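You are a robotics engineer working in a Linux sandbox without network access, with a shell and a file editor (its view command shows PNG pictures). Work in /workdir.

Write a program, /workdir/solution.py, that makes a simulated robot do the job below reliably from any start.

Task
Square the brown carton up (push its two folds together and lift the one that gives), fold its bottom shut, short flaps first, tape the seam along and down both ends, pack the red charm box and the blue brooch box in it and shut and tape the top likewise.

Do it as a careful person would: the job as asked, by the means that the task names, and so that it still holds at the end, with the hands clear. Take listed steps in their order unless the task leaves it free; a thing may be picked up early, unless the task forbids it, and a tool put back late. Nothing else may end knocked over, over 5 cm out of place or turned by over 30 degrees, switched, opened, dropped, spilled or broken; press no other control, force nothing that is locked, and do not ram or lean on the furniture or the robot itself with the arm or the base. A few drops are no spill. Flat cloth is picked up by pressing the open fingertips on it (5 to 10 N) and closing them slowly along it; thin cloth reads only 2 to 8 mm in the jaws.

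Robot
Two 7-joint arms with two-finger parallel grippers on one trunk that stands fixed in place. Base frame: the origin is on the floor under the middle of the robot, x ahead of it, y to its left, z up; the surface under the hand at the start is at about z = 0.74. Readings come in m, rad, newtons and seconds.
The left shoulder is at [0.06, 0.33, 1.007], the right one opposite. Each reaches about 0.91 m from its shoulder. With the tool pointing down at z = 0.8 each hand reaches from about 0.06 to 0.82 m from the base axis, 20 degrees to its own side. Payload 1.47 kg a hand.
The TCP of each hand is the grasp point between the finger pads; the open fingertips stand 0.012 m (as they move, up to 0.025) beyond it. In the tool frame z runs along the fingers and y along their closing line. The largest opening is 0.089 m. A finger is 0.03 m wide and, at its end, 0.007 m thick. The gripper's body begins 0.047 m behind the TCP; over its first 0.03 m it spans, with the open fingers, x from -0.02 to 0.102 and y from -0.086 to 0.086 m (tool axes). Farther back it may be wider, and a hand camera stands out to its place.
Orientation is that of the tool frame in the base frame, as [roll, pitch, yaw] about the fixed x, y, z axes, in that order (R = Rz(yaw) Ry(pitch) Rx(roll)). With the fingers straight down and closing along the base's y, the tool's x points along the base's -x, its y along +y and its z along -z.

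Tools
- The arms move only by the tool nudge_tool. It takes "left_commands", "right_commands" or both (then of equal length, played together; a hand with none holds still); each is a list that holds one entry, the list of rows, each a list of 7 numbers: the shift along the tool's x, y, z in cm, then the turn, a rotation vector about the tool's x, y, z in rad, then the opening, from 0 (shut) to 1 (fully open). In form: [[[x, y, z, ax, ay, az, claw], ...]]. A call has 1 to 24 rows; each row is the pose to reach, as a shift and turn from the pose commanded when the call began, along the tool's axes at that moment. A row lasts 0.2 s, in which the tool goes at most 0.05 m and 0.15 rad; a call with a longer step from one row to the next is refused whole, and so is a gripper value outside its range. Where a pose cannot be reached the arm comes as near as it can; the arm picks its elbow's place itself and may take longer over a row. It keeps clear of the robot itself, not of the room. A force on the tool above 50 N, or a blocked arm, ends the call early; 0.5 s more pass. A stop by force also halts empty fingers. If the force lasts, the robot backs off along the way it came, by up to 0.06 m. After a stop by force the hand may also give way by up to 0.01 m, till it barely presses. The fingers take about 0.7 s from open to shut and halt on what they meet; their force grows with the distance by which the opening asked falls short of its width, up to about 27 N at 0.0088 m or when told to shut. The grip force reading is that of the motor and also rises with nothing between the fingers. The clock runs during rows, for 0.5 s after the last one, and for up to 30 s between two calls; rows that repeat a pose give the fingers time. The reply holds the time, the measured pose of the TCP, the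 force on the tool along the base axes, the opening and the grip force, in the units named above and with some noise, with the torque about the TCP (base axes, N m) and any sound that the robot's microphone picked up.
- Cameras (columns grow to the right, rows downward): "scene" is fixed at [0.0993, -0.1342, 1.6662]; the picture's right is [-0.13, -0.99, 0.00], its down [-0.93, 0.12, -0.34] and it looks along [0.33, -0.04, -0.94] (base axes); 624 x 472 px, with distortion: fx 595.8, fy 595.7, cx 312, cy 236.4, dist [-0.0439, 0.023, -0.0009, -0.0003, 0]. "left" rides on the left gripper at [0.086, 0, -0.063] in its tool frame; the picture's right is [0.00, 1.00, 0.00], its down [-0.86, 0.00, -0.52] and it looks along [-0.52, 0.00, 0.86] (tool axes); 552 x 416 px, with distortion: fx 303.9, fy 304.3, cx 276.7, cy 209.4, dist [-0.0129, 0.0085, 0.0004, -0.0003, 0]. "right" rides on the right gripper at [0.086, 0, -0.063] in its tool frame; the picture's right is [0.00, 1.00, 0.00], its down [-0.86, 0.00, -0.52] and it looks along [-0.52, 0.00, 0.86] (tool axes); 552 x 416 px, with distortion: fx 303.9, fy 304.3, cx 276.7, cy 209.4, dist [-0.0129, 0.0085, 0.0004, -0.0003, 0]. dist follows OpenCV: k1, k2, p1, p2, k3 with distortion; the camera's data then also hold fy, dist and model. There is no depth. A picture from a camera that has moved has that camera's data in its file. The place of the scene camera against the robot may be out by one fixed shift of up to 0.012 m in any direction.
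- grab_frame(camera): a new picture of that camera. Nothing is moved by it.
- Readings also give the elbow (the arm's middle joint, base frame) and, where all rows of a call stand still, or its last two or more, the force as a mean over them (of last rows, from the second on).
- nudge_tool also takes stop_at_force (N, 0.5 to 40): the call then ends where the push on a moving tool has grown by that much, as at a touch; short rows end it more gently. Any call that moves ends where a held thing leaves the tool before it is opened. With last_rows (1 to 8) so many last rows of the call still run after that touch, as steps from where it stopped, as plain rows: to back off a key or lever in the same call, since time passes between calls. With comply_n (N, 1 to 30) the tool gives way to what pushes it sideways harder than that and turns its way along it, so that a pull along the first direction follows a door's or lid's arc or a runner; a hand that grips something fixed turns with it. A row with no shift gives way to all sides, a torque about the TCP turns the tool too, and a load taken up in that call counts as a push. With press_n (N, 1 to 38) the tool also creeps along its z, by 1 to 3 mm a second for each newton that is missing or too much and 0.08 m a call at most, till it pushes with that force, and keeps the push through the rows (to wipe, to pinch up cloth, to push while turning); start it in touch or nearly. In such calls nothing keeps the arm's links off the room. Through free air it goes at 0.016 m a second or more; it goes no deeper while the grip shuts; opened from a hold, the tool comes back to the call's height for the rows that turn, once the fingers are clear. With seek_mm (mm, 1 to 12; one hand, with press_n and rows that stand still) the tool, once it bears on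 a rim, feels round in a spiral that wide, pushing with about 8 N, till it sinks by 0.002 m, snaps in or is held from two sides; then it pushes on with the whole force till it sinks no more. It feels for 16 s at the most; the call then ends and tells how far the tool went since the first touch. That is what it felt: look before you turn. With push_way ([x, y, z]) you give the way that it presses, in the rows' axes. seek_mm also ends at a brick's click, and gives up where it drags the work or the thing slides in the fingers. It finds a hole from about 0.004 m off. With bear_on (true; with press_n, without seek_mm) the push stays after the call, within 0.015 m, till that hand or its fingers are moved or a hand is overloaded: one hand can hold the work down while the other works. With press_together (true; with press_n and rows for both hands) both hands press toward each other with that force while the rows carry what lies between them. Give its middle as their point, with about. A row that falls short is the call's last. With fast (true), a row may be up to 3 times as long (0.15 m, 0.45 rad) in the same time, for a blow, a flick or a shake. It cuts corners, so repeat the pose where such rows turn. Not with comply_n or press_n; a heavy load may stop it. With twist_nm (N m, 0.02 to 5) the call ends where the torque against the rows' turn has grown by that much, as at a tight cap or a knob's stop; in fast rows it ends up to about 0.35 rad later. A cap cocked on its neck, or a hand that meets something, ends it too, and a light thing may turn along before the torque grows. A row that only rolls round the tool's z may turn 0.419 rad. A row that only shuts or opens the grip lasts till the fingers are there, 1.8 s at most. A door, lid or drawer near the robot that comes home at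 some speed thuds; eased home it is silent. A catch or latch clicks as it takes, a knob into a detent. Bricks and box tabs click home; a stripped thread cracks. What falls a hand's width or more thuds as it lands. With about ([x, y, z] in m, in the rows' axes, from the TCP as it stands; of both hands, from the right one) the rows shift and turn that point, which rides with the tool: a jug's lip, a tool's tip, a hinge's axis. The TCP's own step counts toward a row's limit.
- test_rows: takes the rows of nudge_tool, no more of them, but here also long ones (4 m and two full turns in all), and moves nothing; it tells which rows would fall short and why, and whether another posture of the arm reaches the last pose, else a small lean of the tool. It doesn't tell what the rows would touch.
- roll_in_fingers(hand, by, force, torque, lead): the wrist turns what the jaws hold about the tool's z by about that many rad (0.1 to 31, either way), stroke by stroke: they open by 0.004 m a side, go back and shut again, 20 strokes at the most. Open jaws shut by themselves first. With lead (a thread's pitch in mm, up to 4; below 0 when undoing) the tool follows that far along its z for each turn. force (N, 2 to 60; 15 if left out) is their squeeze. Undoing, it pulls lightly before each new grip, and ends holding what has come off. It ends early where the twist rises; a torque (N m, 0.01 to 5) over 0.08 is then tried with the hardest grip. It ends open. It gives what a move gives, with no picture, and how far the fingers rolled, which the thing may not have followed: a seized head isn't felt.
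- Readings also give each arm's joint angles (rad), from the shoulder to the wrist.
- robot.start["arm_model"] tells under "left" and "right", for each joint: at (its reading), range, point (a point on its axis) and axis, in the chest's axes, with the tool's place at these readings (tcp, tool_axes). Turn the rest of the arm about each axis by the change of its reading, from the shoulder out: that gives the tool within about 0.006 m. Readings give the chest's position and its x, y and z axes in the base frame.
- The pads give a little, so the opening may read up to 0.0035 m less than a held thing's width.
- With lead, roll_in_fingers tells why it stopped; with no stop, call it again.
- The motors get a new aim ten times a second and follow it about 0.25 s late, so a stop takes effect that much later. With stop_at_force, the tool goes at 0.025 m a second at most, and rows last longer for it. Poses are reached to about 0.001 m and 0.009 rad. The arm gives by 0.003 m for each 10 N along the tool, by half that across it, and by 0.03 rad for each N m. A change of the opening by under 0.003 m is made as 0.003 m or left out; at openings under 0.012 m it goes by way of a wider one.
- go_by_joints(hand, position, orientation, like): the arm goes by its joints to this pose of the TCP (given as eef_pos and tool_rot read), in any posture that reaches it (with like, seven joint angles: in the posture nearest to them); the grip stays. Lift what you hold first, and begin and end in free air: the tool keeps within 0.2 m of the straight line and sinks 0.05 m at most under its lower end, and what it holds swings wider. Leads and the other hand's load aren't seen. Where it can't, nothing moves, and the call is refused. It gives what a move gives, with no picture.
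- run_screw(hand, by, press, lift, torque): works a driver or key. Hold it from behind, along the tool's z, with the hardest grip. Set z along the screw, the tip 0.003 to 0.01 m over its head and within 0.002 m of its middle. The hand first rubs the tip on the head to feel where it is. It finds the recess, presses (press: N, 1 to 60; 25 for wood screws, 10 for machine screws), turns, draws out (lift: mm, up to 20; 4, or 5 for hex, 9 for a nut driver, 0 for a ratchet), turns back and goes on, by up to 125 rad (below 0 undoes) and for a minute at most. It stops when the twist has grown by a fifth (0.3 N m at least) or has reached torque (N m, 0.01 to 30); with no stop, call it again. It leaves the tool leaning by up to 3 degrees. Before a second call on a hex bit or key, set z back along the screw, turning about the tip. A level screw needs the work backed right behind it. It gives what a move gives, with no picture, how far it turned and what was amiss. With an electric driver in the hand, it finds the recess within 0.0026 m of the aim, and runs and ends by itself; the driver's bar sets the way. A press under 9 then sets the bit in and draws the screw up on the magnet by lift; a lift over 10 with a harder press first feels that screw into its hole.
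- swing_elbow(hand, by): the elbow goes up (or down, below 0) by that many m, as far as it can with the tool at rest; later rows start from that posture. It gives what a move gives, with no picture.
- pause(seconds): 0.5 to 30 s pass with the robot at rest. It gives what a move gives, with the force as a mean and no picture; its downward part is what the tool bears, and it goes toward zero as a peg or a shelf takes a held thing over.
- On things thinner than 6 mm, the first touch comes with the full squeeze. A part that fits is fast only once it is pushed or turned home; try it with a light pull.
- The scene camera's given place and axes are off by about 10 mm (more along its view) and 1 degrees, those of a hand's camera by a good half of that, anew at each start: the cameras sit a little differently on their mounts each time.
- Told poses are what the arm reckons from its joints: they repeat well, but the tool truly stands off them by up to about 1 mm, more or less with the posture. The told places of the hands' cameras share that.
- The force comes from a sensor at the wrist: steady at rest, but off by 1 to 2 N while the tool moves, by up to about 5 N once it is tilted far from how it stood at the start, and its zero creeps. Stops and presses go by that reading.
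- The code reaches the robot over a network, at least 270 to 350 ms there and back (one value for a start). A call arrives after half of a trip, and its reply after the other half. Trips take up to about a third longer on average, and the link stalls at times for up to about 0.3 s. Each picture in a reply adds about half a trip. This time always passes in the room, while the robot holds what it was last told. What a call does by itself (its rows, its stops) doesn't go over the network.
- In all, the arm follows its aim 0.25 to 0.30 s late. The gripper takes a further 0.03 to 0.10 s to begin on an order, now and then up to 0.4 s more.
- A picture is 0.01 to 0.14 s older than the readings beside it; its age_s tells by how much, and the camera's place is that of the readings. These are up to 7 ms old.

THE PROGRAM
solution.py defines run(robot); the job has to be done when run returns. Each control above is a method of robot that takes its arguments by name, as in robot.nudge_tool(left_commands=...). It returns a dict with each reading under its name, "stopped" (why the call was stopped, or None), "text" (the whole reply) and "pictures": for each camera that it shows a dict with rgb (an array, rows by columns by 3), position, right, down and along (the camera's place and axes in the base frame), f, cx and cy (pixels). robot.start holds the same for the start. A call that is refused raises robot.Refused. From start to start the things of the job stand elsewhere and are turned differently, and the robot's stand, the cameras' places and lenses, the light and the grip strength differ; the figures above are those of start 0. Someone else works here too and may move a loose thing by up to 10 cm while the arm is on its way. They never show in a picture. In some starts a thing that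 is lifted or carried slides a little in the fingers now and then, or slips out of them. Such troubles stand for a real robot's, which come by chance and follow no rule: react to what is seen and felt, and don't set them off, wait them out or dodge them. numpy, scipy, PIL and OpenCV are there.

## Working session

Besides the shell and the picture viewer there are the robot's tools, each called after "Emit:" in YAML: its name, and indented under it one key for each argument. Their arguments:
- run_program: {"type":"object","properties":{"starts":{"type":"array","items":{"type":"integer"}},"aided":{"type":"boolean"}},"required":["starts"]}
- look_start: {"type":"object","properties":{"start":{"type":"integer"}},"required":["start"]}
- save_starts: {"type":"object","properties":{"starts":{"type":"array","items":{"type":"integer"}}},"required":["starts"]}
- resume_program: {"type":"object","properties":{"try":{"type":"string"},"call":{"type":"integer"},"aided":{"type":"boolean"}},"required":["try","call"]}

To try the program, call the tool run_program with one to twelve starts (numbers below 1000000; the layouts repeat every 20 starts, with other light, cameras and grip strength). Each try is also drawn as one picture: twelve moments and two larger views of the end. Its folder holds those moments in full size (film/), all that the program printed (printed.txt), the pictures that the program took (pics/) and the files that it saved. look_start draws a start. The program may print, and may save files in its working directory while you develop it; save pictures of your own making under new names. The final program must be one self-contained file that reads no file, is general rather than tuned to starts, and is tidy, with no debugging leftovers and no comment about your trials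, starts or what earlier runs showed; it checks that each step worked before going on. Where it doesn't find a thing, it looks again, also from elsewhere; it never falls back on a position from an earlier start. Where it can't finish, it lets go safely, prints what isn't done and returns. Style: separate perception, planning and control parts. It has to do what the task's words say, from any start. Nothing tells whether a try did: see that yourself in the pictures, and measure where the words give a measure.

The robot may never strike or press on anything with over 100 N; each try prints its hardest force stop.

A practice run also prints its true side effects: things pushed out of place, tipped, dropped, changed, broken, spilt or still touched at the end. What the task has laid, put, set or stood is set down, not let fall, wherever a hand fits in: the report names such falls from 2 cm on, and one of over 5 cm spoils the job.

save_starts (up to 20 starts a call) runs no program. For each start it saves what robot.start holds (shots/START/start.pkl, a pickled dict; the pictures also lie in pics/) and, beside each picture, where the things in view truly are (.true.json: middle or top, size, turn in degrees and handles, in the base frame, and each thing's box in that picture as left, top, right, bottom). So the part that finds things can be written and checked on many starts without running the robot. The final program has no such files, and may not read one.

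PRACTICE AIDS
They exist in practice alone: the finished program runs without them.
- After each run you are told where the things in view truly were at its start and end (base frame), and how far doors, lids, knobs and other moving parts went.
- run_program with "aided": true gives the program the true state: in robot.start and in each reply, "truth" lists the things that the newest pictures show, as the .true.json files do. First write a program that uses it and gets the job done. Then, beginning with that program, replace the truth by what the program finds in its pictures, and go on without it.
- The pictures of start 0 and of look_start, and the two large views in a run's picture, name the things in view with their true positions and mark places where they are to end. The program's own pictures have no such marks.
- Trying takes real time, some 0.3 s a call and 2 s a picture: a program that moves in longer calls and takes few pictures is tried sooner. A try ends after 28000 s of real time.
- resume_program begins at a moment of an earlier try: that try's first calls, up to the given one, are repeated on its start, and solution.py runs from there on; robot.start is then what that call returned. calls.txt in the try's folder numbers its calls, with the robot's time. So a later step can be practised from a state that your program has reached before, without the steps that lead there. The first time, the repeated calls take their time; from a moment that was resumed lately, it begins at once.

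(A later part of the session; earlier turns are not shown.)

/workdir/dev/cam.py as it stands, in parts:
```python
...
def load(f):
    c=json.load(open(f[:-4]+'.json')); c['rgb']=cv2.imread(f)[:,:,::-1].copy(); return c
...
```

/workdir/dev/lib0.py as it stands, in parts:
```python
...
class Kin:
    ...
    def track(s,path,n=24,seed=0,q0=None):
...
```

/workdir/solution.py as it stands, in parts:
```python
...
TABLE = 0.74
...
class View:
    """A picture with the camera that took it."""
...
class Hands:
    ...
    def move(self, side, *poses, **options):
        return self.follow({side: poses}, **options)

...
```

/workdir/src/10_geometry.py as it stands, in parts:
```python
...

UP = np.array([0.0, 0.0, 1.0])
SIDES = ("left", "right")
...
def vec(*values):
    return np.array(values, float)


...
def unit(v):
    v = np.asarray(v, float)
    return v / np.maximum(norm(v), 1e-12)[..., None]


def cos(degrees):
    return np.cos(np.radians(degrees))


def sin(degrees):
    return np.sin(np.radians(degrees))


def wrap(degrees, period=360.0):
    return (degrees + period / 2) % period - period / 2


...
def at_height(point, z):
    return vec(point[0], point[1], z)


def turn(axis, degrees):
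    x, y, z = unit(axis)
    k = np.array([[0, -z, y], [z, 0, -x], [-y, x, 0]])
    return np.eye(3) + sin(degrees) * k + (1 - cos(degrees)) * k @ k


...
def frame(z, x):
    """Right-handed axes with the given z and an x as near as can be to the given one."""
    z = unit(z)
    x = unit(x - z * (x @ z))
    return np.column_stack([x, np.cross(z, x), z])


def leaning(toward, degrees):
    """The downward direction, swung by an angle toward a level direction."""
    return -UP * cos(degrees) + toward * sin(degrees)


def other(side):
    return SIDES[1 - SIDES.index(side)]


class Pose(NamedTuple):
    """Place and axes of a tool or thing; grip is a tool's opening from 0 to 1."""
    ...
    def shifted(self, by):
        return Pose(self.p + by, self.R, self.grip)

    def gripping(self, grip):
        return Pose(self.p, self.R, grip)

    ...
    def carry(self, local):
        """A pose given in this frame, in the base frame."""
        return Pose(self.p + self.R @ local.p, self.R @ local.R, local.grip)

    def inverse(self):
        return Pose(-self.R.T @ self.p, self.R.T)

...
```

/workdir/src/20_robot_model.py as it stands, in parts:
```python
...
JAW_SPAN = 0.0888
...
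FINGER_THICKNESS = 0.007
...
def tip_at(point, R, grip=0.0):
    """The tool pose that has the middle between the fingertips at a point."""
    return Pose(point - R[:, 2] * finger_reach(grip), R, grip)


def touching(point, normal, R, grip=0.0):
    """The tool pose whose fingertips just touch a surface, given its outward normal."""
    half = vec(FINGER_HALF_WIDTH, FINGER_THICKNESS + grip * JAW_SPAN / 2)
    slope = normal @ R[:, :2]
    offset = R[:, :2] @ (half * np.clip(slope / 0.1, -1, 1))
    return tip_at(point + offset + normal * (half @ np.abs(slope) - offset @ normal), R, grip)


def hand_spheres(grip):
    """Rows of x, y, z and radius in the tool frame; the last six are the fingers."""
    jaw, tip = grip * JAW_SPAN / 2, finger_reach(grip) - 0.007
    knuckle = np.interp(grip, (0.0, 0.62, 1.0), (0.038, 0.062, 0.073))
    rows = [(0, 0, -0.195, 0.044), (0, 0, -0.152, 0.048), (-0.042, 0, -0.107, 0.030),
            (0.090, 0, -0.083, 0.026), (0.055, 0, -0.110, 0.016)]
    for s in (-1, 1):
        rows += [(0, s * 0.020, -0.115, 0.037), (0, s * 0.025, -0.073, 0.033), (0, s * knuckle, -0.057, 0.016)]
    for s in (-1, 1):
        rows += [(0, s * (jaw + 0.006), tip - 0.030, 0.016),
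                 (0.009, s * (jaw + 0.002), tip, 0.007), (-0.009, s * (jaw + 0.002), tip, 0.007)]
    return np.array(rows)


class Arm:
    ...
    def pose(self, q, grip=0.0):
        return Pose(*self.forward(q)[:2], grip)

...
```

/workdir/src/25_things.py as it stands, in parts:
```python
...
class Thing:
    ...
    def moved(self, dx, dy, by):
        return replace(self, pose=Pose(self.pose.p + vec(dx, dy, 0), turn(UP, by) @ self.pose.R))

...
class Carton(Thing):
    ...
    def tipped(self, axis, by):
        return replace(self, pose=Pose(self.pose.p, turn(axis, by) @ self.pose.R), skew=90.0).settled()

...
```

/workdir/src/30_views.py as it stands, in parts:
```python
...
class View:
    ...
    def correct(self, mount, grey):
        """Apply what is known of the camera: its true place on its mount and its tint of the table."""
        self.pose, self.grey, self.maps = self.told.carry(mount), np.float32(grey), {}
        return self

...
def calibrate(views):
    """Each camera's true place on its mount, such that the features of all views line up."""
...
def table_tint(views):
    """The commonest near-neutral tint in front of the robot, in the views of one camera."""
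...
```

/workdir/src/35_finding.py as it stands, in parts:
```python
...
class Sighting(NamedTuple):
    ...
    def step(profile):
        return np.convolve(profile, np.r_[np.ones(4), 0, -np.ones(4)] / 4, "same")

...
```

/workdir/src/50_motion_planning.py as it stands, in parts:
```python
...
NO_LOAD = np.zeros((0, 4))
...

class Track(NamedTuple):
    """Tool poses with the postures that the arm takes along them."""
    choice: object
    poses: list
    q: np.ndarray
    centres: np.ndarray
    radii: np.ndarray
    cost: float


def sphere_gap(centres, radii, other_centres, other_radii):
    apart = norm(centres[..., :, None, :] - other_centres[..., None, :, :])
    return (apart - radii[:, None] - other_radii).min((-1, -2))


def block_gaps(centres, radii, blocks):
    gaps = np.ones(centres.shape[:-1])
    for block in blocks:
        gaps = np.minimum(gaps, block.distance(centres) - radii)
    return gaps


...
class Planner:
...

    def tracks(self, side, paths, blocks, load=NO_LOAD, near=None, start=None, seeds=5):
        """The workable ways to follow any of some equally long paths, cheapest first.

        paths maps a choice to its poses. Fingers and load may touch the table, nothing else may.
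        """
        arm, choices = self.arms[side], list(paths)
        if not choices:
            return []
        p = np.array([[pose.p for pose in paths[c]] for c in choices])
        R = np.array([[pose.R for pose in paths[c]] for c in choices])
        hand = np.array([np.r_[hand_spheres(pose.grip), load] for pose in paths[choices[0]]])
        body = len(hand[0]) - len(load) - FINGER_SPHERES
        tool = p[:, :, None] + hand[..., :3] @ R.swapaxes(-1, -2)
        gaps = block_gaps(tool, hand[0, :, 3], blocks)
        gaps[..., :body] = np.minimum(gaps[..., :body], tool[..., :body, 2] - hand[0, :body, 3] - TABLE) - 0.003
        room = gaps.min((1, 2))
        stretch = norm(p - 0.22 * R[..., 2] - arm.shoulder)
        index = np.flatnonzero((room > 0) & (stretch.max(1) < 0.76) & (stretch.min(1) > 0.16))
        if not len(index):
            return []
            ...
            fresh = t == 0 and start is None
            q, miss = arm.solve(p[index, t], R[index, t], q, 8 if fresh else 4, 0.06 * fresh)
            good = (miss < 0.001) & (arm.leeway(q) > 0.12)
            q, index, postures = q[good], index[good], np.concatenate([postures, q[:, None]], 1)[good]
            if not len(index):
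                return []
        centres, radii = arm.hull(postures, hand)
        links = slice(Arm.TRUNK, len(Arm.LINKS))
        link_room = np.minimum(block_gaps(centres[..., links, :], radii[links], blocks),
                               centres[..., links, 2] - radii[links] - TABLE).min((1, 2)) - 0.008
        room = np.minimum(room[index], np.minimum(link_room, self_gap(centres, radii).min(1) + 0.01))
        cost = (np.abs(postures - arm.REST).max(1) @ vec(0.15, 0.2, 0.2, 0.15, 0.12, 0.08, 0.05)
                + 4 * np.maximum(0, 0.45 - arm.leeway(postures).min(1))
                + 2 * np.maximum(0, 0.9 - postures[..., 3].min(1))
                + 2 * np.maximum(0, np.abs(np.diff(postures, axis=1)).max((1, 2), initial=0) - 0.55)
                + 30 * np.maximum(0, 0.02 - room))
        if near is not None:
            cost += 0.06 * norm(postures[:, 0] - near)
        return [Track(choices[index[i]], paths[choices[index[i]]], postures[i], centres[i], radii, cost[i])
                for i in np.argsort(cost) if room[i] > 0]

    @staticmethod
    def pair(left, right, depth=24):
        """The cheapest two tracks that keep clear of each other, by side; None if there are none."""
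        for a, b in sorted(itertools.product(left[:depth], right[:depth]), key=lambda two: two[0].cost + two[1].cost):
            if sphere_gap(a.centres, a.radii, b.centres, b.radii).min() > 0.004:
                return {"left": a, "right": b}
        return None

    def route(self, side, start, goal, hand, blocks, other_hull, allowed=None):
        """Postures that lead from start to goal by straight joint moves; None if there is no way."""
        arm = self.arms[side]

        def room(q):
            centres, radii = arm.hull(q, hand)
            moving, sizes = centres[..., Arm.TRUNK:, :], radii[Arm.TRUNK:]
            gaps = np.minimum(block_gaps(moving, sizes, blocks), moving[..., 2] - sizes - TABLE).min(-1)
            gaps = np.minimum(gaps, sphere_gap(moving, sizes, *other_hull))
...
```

View /workdir/view/all.png

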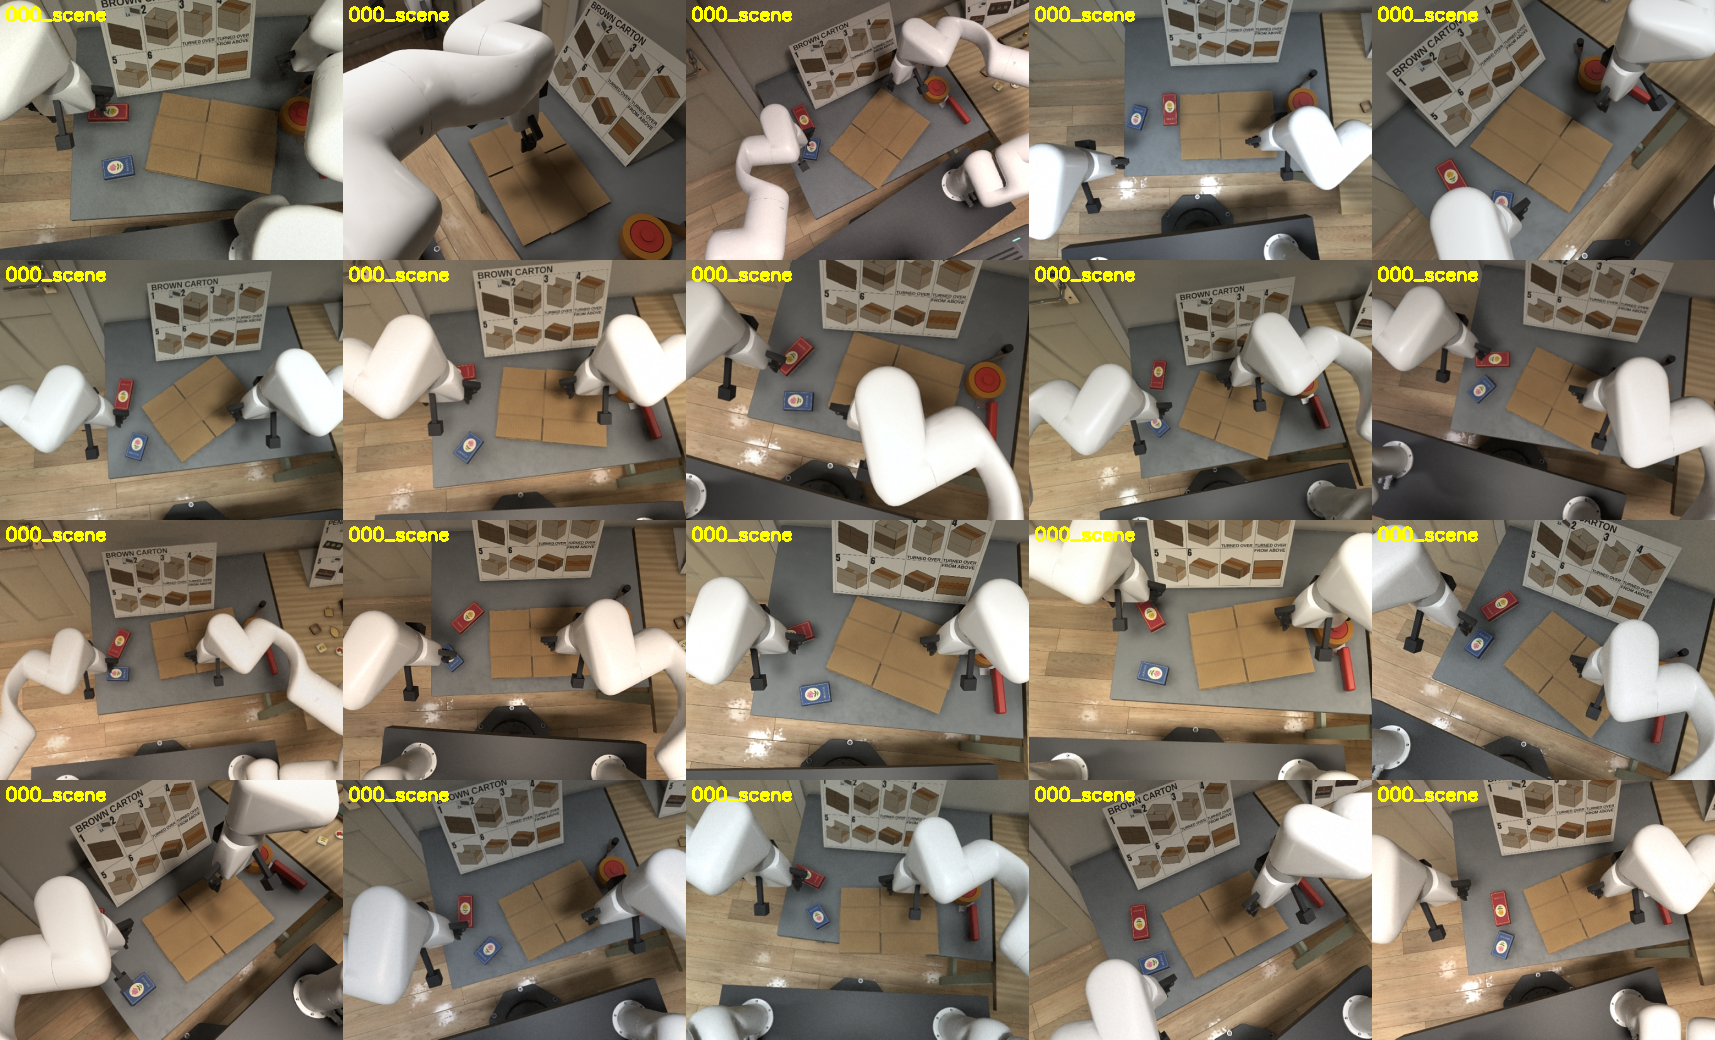

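```bash
cd /workdir; python3 - <<'E'
f='src/20_robot_model.py'; s=open(f).read()
a=s.index("    slope = normal @ R[:, :2]"); b=s.index("def hand_spheres")
s=s[:a]+"    return tip_at(point + normal * (half @ np.abs(normal @ R[:, :2])), R, grip)\n\n\n"+s[b:]
open(f,'w').write(s)
f='src/10_geometry.py'; s=open(f).read()
s=s.replace('UP = np.array([0.0, 0.0, 1.0])','X, Y, UP = np.eye(3)')
open(f,'w').write(s)

f='src/50_motion_planning.py'; s=open(f).read()
a=s.index("class Track"); b=s.index("def sphere_gap")
s=s[:a]+'''class Track(NamedTuple):
    """The postures that an arm takes along a path, with its hull and the path's stage at each."""
    choice: tuple
    stages: list
    q: np.ndarray
    centres: np.ndarray
    radii: np.ndarray
    cost: float

    def gap(self, other):
        """The least distance from another arm that moves in step."""
        return sphere_gap(self.centres, self.radii, other.centres, other.radii).min()

    def gap_during(self, stages, other):
        """The least distance, in some stages, from another arm anywhere on its track."""
        return sphere_gap(self.centres[np.isin(self.stages, stages), None], self.radii, other.centres, other.radii).min()


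'''+s[b:]
a=s.index("    def tracks("); b=s.index("        body = len(hand[0])")
s=s[:a]+'''    def tracks(self, side, skill, choices, blocks, work=(), load=NO_LOAD, near=None, start=None, seeds=5):
        """The workable ways for one arm to do a skill with any of some choices, cheapest first.

        Fingers and load may touch the table. The hand may touch the work, the arm's links may not.
        """
        arm, paths = self.arms[side], [skill(*choice) for choice in choices]
        stages = [stage for stage, poses in paths[0].items() for _ in poses]
        paths = [sum(path.values(), []) for path in paths]
        p = np.array([[pose.p for pose in path] for path in paths])
        R = np.array([[pose.R for pose in path] for path in paths])
        hand = np.array([np.r_[hand_spheres(pose.grip), load] for pose in paths[0]])
'''+s[b:]
s=s.replace("block_gaps(centres[..., links, :], radii[links], blocks),","block_gaps(centres[..., links, :], radii[links], [*blocks, *work]),")
s=s.replace("Track(choices[index[i]], paths[choices[index[i]]], postures[i]","Track(choices[index[i]], stages, postures[i]")
a=s.index("    @staticmethod\n    def pair"); b=s.index("    def route")
s=s[:a]+'''    def pair(self, skill, variants, blocks, work=(), depth=12):
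        """The cheapest tracks, by side, for a skill whose two roles the arms share; None if there are none."""
        pairs = []
        for role in (1, -1):
            left = self.tracks("left", skill, [(role, *v) for v in variants], blocks, work)
            right = left and self.tracks("right", skill, [(-role, *v) for v in variants], blocks, work)
            pairs += itertools.product(left[:depth], right[:depth])
        for a, b in sorted(pairs, key=lambda two: two[0].cost + two[1].cost):
            if a.gap(b) > 0.004:
                return {"left": a, "right": b}
        return None

'''+s[b:]
open(f,'w').write(s)
E
cat > src/55_skills.py <<'E'
# ======================================================================================
# Planning: skills
#
# A skill gives one hand's path as named stages, each a list of poses; the first pose hovers clear
# of the work. In skills for two hands, role is 1 or -1 and tells which side of the carton is whose.
# ======================================================================================

HOVER = 0.10
GUN_GRASP = Pose(vec(-0.205, 0.033, 0.0), frame(leaning(X, 45), X))


def located(origin, **stages):
    return {name: [origin.carry(pose) for pose in poses] for name, poses in stages.items()}


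def level_frame(thing, z, role=1):
    return Pose(at_height(thing.pose.p, z), turn(UP, thing.yaw + (role < 0) * 180))


def glide(start, goal, t):
    """A level frame part of the way between two things' places; it turns by the shorter way."""
    return Pose(at_height(start.pose.p * (1 - t) + goal.pose.p * t, TABLE),
                turn(UP, start.yaw + t * wrap(goal.yaw - start.yaw)))


def dragging(start, goal, role, spot, lean, roll):
    """Press a fingertip on the flat carton and slide it."""
    spot = role * vec(*spot, 0.0)
    touch = touching(spot + UP * 3 * BOARD, UP, frame(leaning(-unit(spot), lean), turn(UP, roll) @ spot))
    first, last = glide(start, goal, 0), glide(start, goal, 1)
    return {**located(first, hover=[touch.shifted(UP * HOVER)], near=[touch.shifted(UP * 0.006)]),
            "slide": [glide(start, goal, t).carry(touch) for t in np.linspace(0, 1, 7)[1:]],
            **located(last, leave=[touch.shifted(UP * HOVER)])}


def fold_stop(skew, press, camera):
    """A shut finger that backs the fold which stays on the table."""
    lean = np.interp(skew, (45, 90), (0, 32))
    edge = vec(press - HALF_LENGTH - np.interp(skew, (30, 90), (0, BOARD)), 0, 0.0015 + 2 * FINGER_THICKNESS * sin(lean))
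    return tip_at(edge - (X * cos(lean) + UP * sin(lean)) * FINGER_THICKNESS, frame(leaning(X, lean), Y * camera))


def fold_lifter(skew, press, camera, grip=0.5):
    """Half-open jaws that lift the other fold with one pad and come to sit astride it."""
    wall, span = X * cos(skew) + UP * sin(skew), grip * JAW_SPAN
    fold = vec(HALF_LENGTH, 0, BOARD) + 2 * HALF_WIDTH * wall
    if skew >= 85:
        lean = (180 - skew) / 2
        pad = fold + BOARD * (UP + X * (1 + cos(skew)) / sin(skew)) - wall * (span * sin(lean) / sin(skew) + press)
    else:
        lean, depth = np.interp(skew, (10, 60, 85), (20, 40, 47)), np.interp(skew, (2, 10, 45, 75), (-4, 0, 15, 24))
        slope = max(skew, 90 - lean)
        pad = fold + BOARD * np.cross(Y, wall) - depth / 1000 * (X * cos(slope) + UP * sin(slope)) - X * press
    return tip_at(pad + (UP * sin(lean) - X * cos(lean)) * span / 2, frame(leaning(-X, lean), Y * camera), grip)


OVERFOLD = 136


def squaring(carton, role, camera):
    """Push the folds together while one is lifted, then fold past square, for the card springs back."""
    origin = level_frame(carton, TABLE).carry(Pose(-X * HALF_WIDTH * cos(carton.skew), np.eye(3)))
    hand = fold_lifter if role > 0 else fold_stop
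    ready = hand(2, -0.008, camera)
    squeeze = [hand(*step, camera) for step in ((2, 0.004), (8, 0.012), (12, 0.016), (20, 0.012), (30, 0.006))]
    rise = [hand(*step, camera) for step in ((45, 0.002), (60, 0.001), (75, 0.001), (90, 0.0))]
    if role > 0:
        clear = [hand(90, 0.003, camera)] * 3
        overfold = [hand(skew, 0.003, camera) for skew in (*np.linspace(97, OVERFOLD, 7), 124, 112, 100, 88)]
        leave = [overfold[-1].shifted((X + UP) * d) for d in (0.008, 0.07)]
    else:
        clear = [rise[-1].shifted(by) for by in (0, (UP - X) * 0.03, vec(-0.13, 0, 0.17))]
        overfold, leave = clear[-1:] * 11, clear[-1:] * 2
    return located(origin, hover=[ready.shifted(UP * HOVER)], near=[ready.shifted(UP * 0.02)], down=[ready],
                   squeeze=squeeze, rise=rise, clear=clear, overfold=overfold, leave=leave)


class Tipping(NamedTuple):
    """A quarter turn of the carton about its own x or y, to a place and a bearing of that axis."""
    start: Carton
    axis: int
    sense: int
    spot: np.ndarray
    swing: float

    def at(self, t):
        carton = self.start.tipped(self.start.pose.R[:, self.axis], 90 * self.sense * t)
        return carton.moved(*(self.spot - carton.pose.p)[:2] * t, self.swing * t)

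    def course(self):
        """The carton on its way, lifted just clear of the table."""
        steps = [self.at(t) for t in np.linspace(0, 1, 9)]
        return [replace(carton, pose=carton.pose.shifted(UP * 0.012)) for carton in steps]


def tipping(move, course, role, cone, bias, grip=0.6):
    """Pinch opposite walls between the hands' fingertips, turn the carton and set it down."""
    start = move.start.pose
    axis = start.R[:, move.axis]
    inward, half = -role * axis, (HALF_LENGTH, HALF_WIDTH)[move.axis] + BOARD
    R = frame(inward * cos(cone) + turn(axis, bias - 45 * move.sense) @ -UP * sin(cone), -inward)
    touch = start.inverse().carry(touching(start.p - inward * half, -inward, R, grip))

    def hand(pose, press, lift=0.0):
        return pose.carry(touch.shifted(inward @ start.R * press)).shifted(UP * lift)

    end = course[-1].pose.shifted(-UP * 0.0125)
    return {"hover": [hand(start, -0.03, HOVER)], "near": [hand(start, -0.015)], "pinch": [hand(start, 0.004)],
            "turn": [hand(carton.pose, 0.004) for carton in course], "down": [hand(end, 0.004)],
            "release": [hand(end, -0.02)], "leave": [hand(end, -0.05, HOVER + 0.03)]}


def carrying(start, goal, lift, role, camera):
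    """Take the carton by a standing long flap and move it."""
    flap_top = start.pose.p[2] - TABLE + LONG_HINGE + FLAP
    hold = tip_at(vec(0, role * (HALF_WIDTH + BOARD / 2), flap_top - 0.045), frame(-UP, X * camera))
    above, around = hold.shifted(UP * 0.085).gripping(0.5), hold.gripping(0.5)
    return {**located(glide(start, goal, 0), hover=[above], near=[around]),
            "carry": [glide(start, goal, t).carry(hold.shifted(UP * lift)) for t in np.linspace(0, 1, 7)],
            **located(glide(start, goal, 1), down=[hold], release=[around], leave=[above])}


def folding(carton, long, deepest, role, lean):
    """Push a flap in, further than it is to stay; the hands' pushes cancel, so the carton stays put."""
    outward, half, hinge_height, radius = ((Y, HALF_WIDTH, LONG_HINGE, 0.05) if long
                                           else (X, HALF_LENGTH, SHORT_HINGE, 0.06))
    R = frame(leaning(-outward, lean), outward)

    def push(angle):
        along, face = UP * cos(angle) - outward * sin(angle), UP * sin(angle) + outward * cos(angle)
        return touching(outward * half + UP * hinge_height + along * radius + face * BOARD, face, R)

    free = 20 if long else 50
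    return located(level_frame(carton, carton.pose.p[2], role), hover=[push(-22).shifted(UP * 0.07)], near=[push(-22)],
                   fold=[push(a) for a in np.linspace(-5, deepest, 11)],
                   back=[push(a) for a in np.linspace(deepest, free, 6)[1:]],
                   leave=[push(free).shifted(UP * 0.09 + outward * 0.06)])


def holding(carton, direction, ahead, camera, lean):
    """Hold both long flaps down, a finger on each, ahead of the tape gun or behind it."""
    R = frame(leaning(Y, lean), X * camera)
    spot = X * (0.065 if ahead else -0.07)
    steps = ((0.04, 0.85), (0.03, 0.75), (0.02, 0.62), (0.01, 0.55), (0.003, 0.52), (-0.006, 0.52))
    if not ahead:
        steps = ((0.02, 1.0), (-0.005, 1.0))
    press = [touching(spot + UP * z, UP, R, grip) for z, grip in steps]
    return located(level_frame(carton, carton.lid_height, direction), hover=[press[0].shifted(UP * 0.05)], press=press)


def taping(carton, grasp, direction):
    """Roll the gun up one end, along the seam and down the other end, and tilt its blade through the tape."""
    def gun(along, height, tilt):
        nose = leaning(-X, tilt)
        return Pose(vec(along, 0, height), np.column_stack([nose, np.cross(Y, nose), Y])).carry(grasp)

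    wall, lid, tail = HALF_LENGTH + BOARD + ROLLER, ROLLER - 0.005, -0.05
    pressed = wall - 0.007
    return located(
        level_frame(carton, carton.lid_height, direction),
        hover=[gun(-wall - 0.018, 0.07, 5)], near=[gun(-wall - 0.015, tail, 5)], stick=[gun(-pressed, tail, 5)],
        rise=[gun(-pressed, 0.004, 5), gun(0.006 - pressed, lid, 5), gun(-0.04, lid, 5)],
        along=[gun(0.0, lid, 15), gun(0.04, lid, 30), gun(0.085, lid, 45)],
        corner=[gun(wall - 0.008, lid + 0.001, 45), gun(wall + 0.001, 0.002, 45), gun(wall + 0.004, -0.006, 45),
                gun(wall + 0.004, -0.014, 45), gun(pressed + 0.002, -0.014, 45)],
        down=[gun(pressed + 0.002, tail, 45)],
        cut=[gun(pressed + 0.002, tail, 40), gun(pressed + 0.004, tail, 35)],
        leave=[gun(wall + 0.025, tail + 0.005, 35), gun(wall + 0.03, 0.06, 35)])


def picking(pose, grasp, width):
    """Take a thing from the table; backward, these stages set it down."""
    hold, opening = pose.carry(grasp), min(1.0, (width + 0.026) / JAW_SPAN)
    near = hold.shifted(-hold.R[:, 2] * 0.04).gripping(opening)
    return {"hover": [near.shifted(UP * 0.06)], "near": [near], "around": [hold.gripping(opening)],
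            "lift": [hold.shifted(UP * 0.03), hold.shifted(UP * HOVER)]}
E
cat > dev/ld.py <<'E'
import sys,pickle,time,glob,json,os
exec(''.join(open(f).read() for f in sorted(glob.glob('/workdir/src/[1-8]*.py'))))
np.set_printoptions(precision=3,suppress=True,linewidth=200)
SURV=sorted(glob.glob('/workdir/runs/03[01]_start*/survey.pkl'),key=lambda f:int(f.split('start')[1].split('/')[0]))
def start(s): return pickle.load(open('/workdir/shots/%d/start.pkl'%s,'rb'))
def shot_truth(s):
    T={}
    for f in glob.glob('/workdir/shots/%d/pics/*.true.json'%s):
        d=json.load(open(f)); T.update({t['name']:t for t in (d['things'] if isinstance(d,dict) else d)})
    return T
def survey(f,cal=True):
    s=int(f.split('start')[1].split('/')[0]); data,T=pickle.load(open(f,'rb')); T={**shot_truth(s),**T}
    views=[View(*d) for d in data]
    if cal:
        c=f[:-4]+'_cal.pkl'
        if not os.path.exists(c): pickle.dump({k:tuple(v) for k,v in calibrate(views).items()},open(c,'wb'))
        fx={k:Pose(*v) for k,v in pickle.load(open(c,'rb')).items()}
        for c in fx:
            own=[v for v in views if v.camera==c]
            for v in own: v.correct(fx[c],(0,0))
            g=table_tint(own)
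            for v in own: v.correct(fx[c],g)
    return s,views,T
def show(ims,cols=3,scale=1,name='a'):
    w=max(i.shape[1] for i in ims); h=max(i.shape[0] for i in ims); ims=[np.pad(i,((0,h-i.shape[0]),(0,w-i.shape[1]),(0,0))) for i in ims]
    ims+=[ims[0]*0]*(-len(ims)%cols); o=np.vstack([np.hstack(ims[k:k+cols]) for k in range(0,len(ims),cols)])
    cv2.imwrite('/workdir/view/%s.png'%name,cv2.resize(o[:,:,::-1],None,fx=scale,fy=scale,interpolation=cv2.INTER_AREA))
class Fake:
    def __init__(s,st): s.start=st
E
cp solution.py /tmp/sol_survey.py; echo ok
```

```text
ok
```

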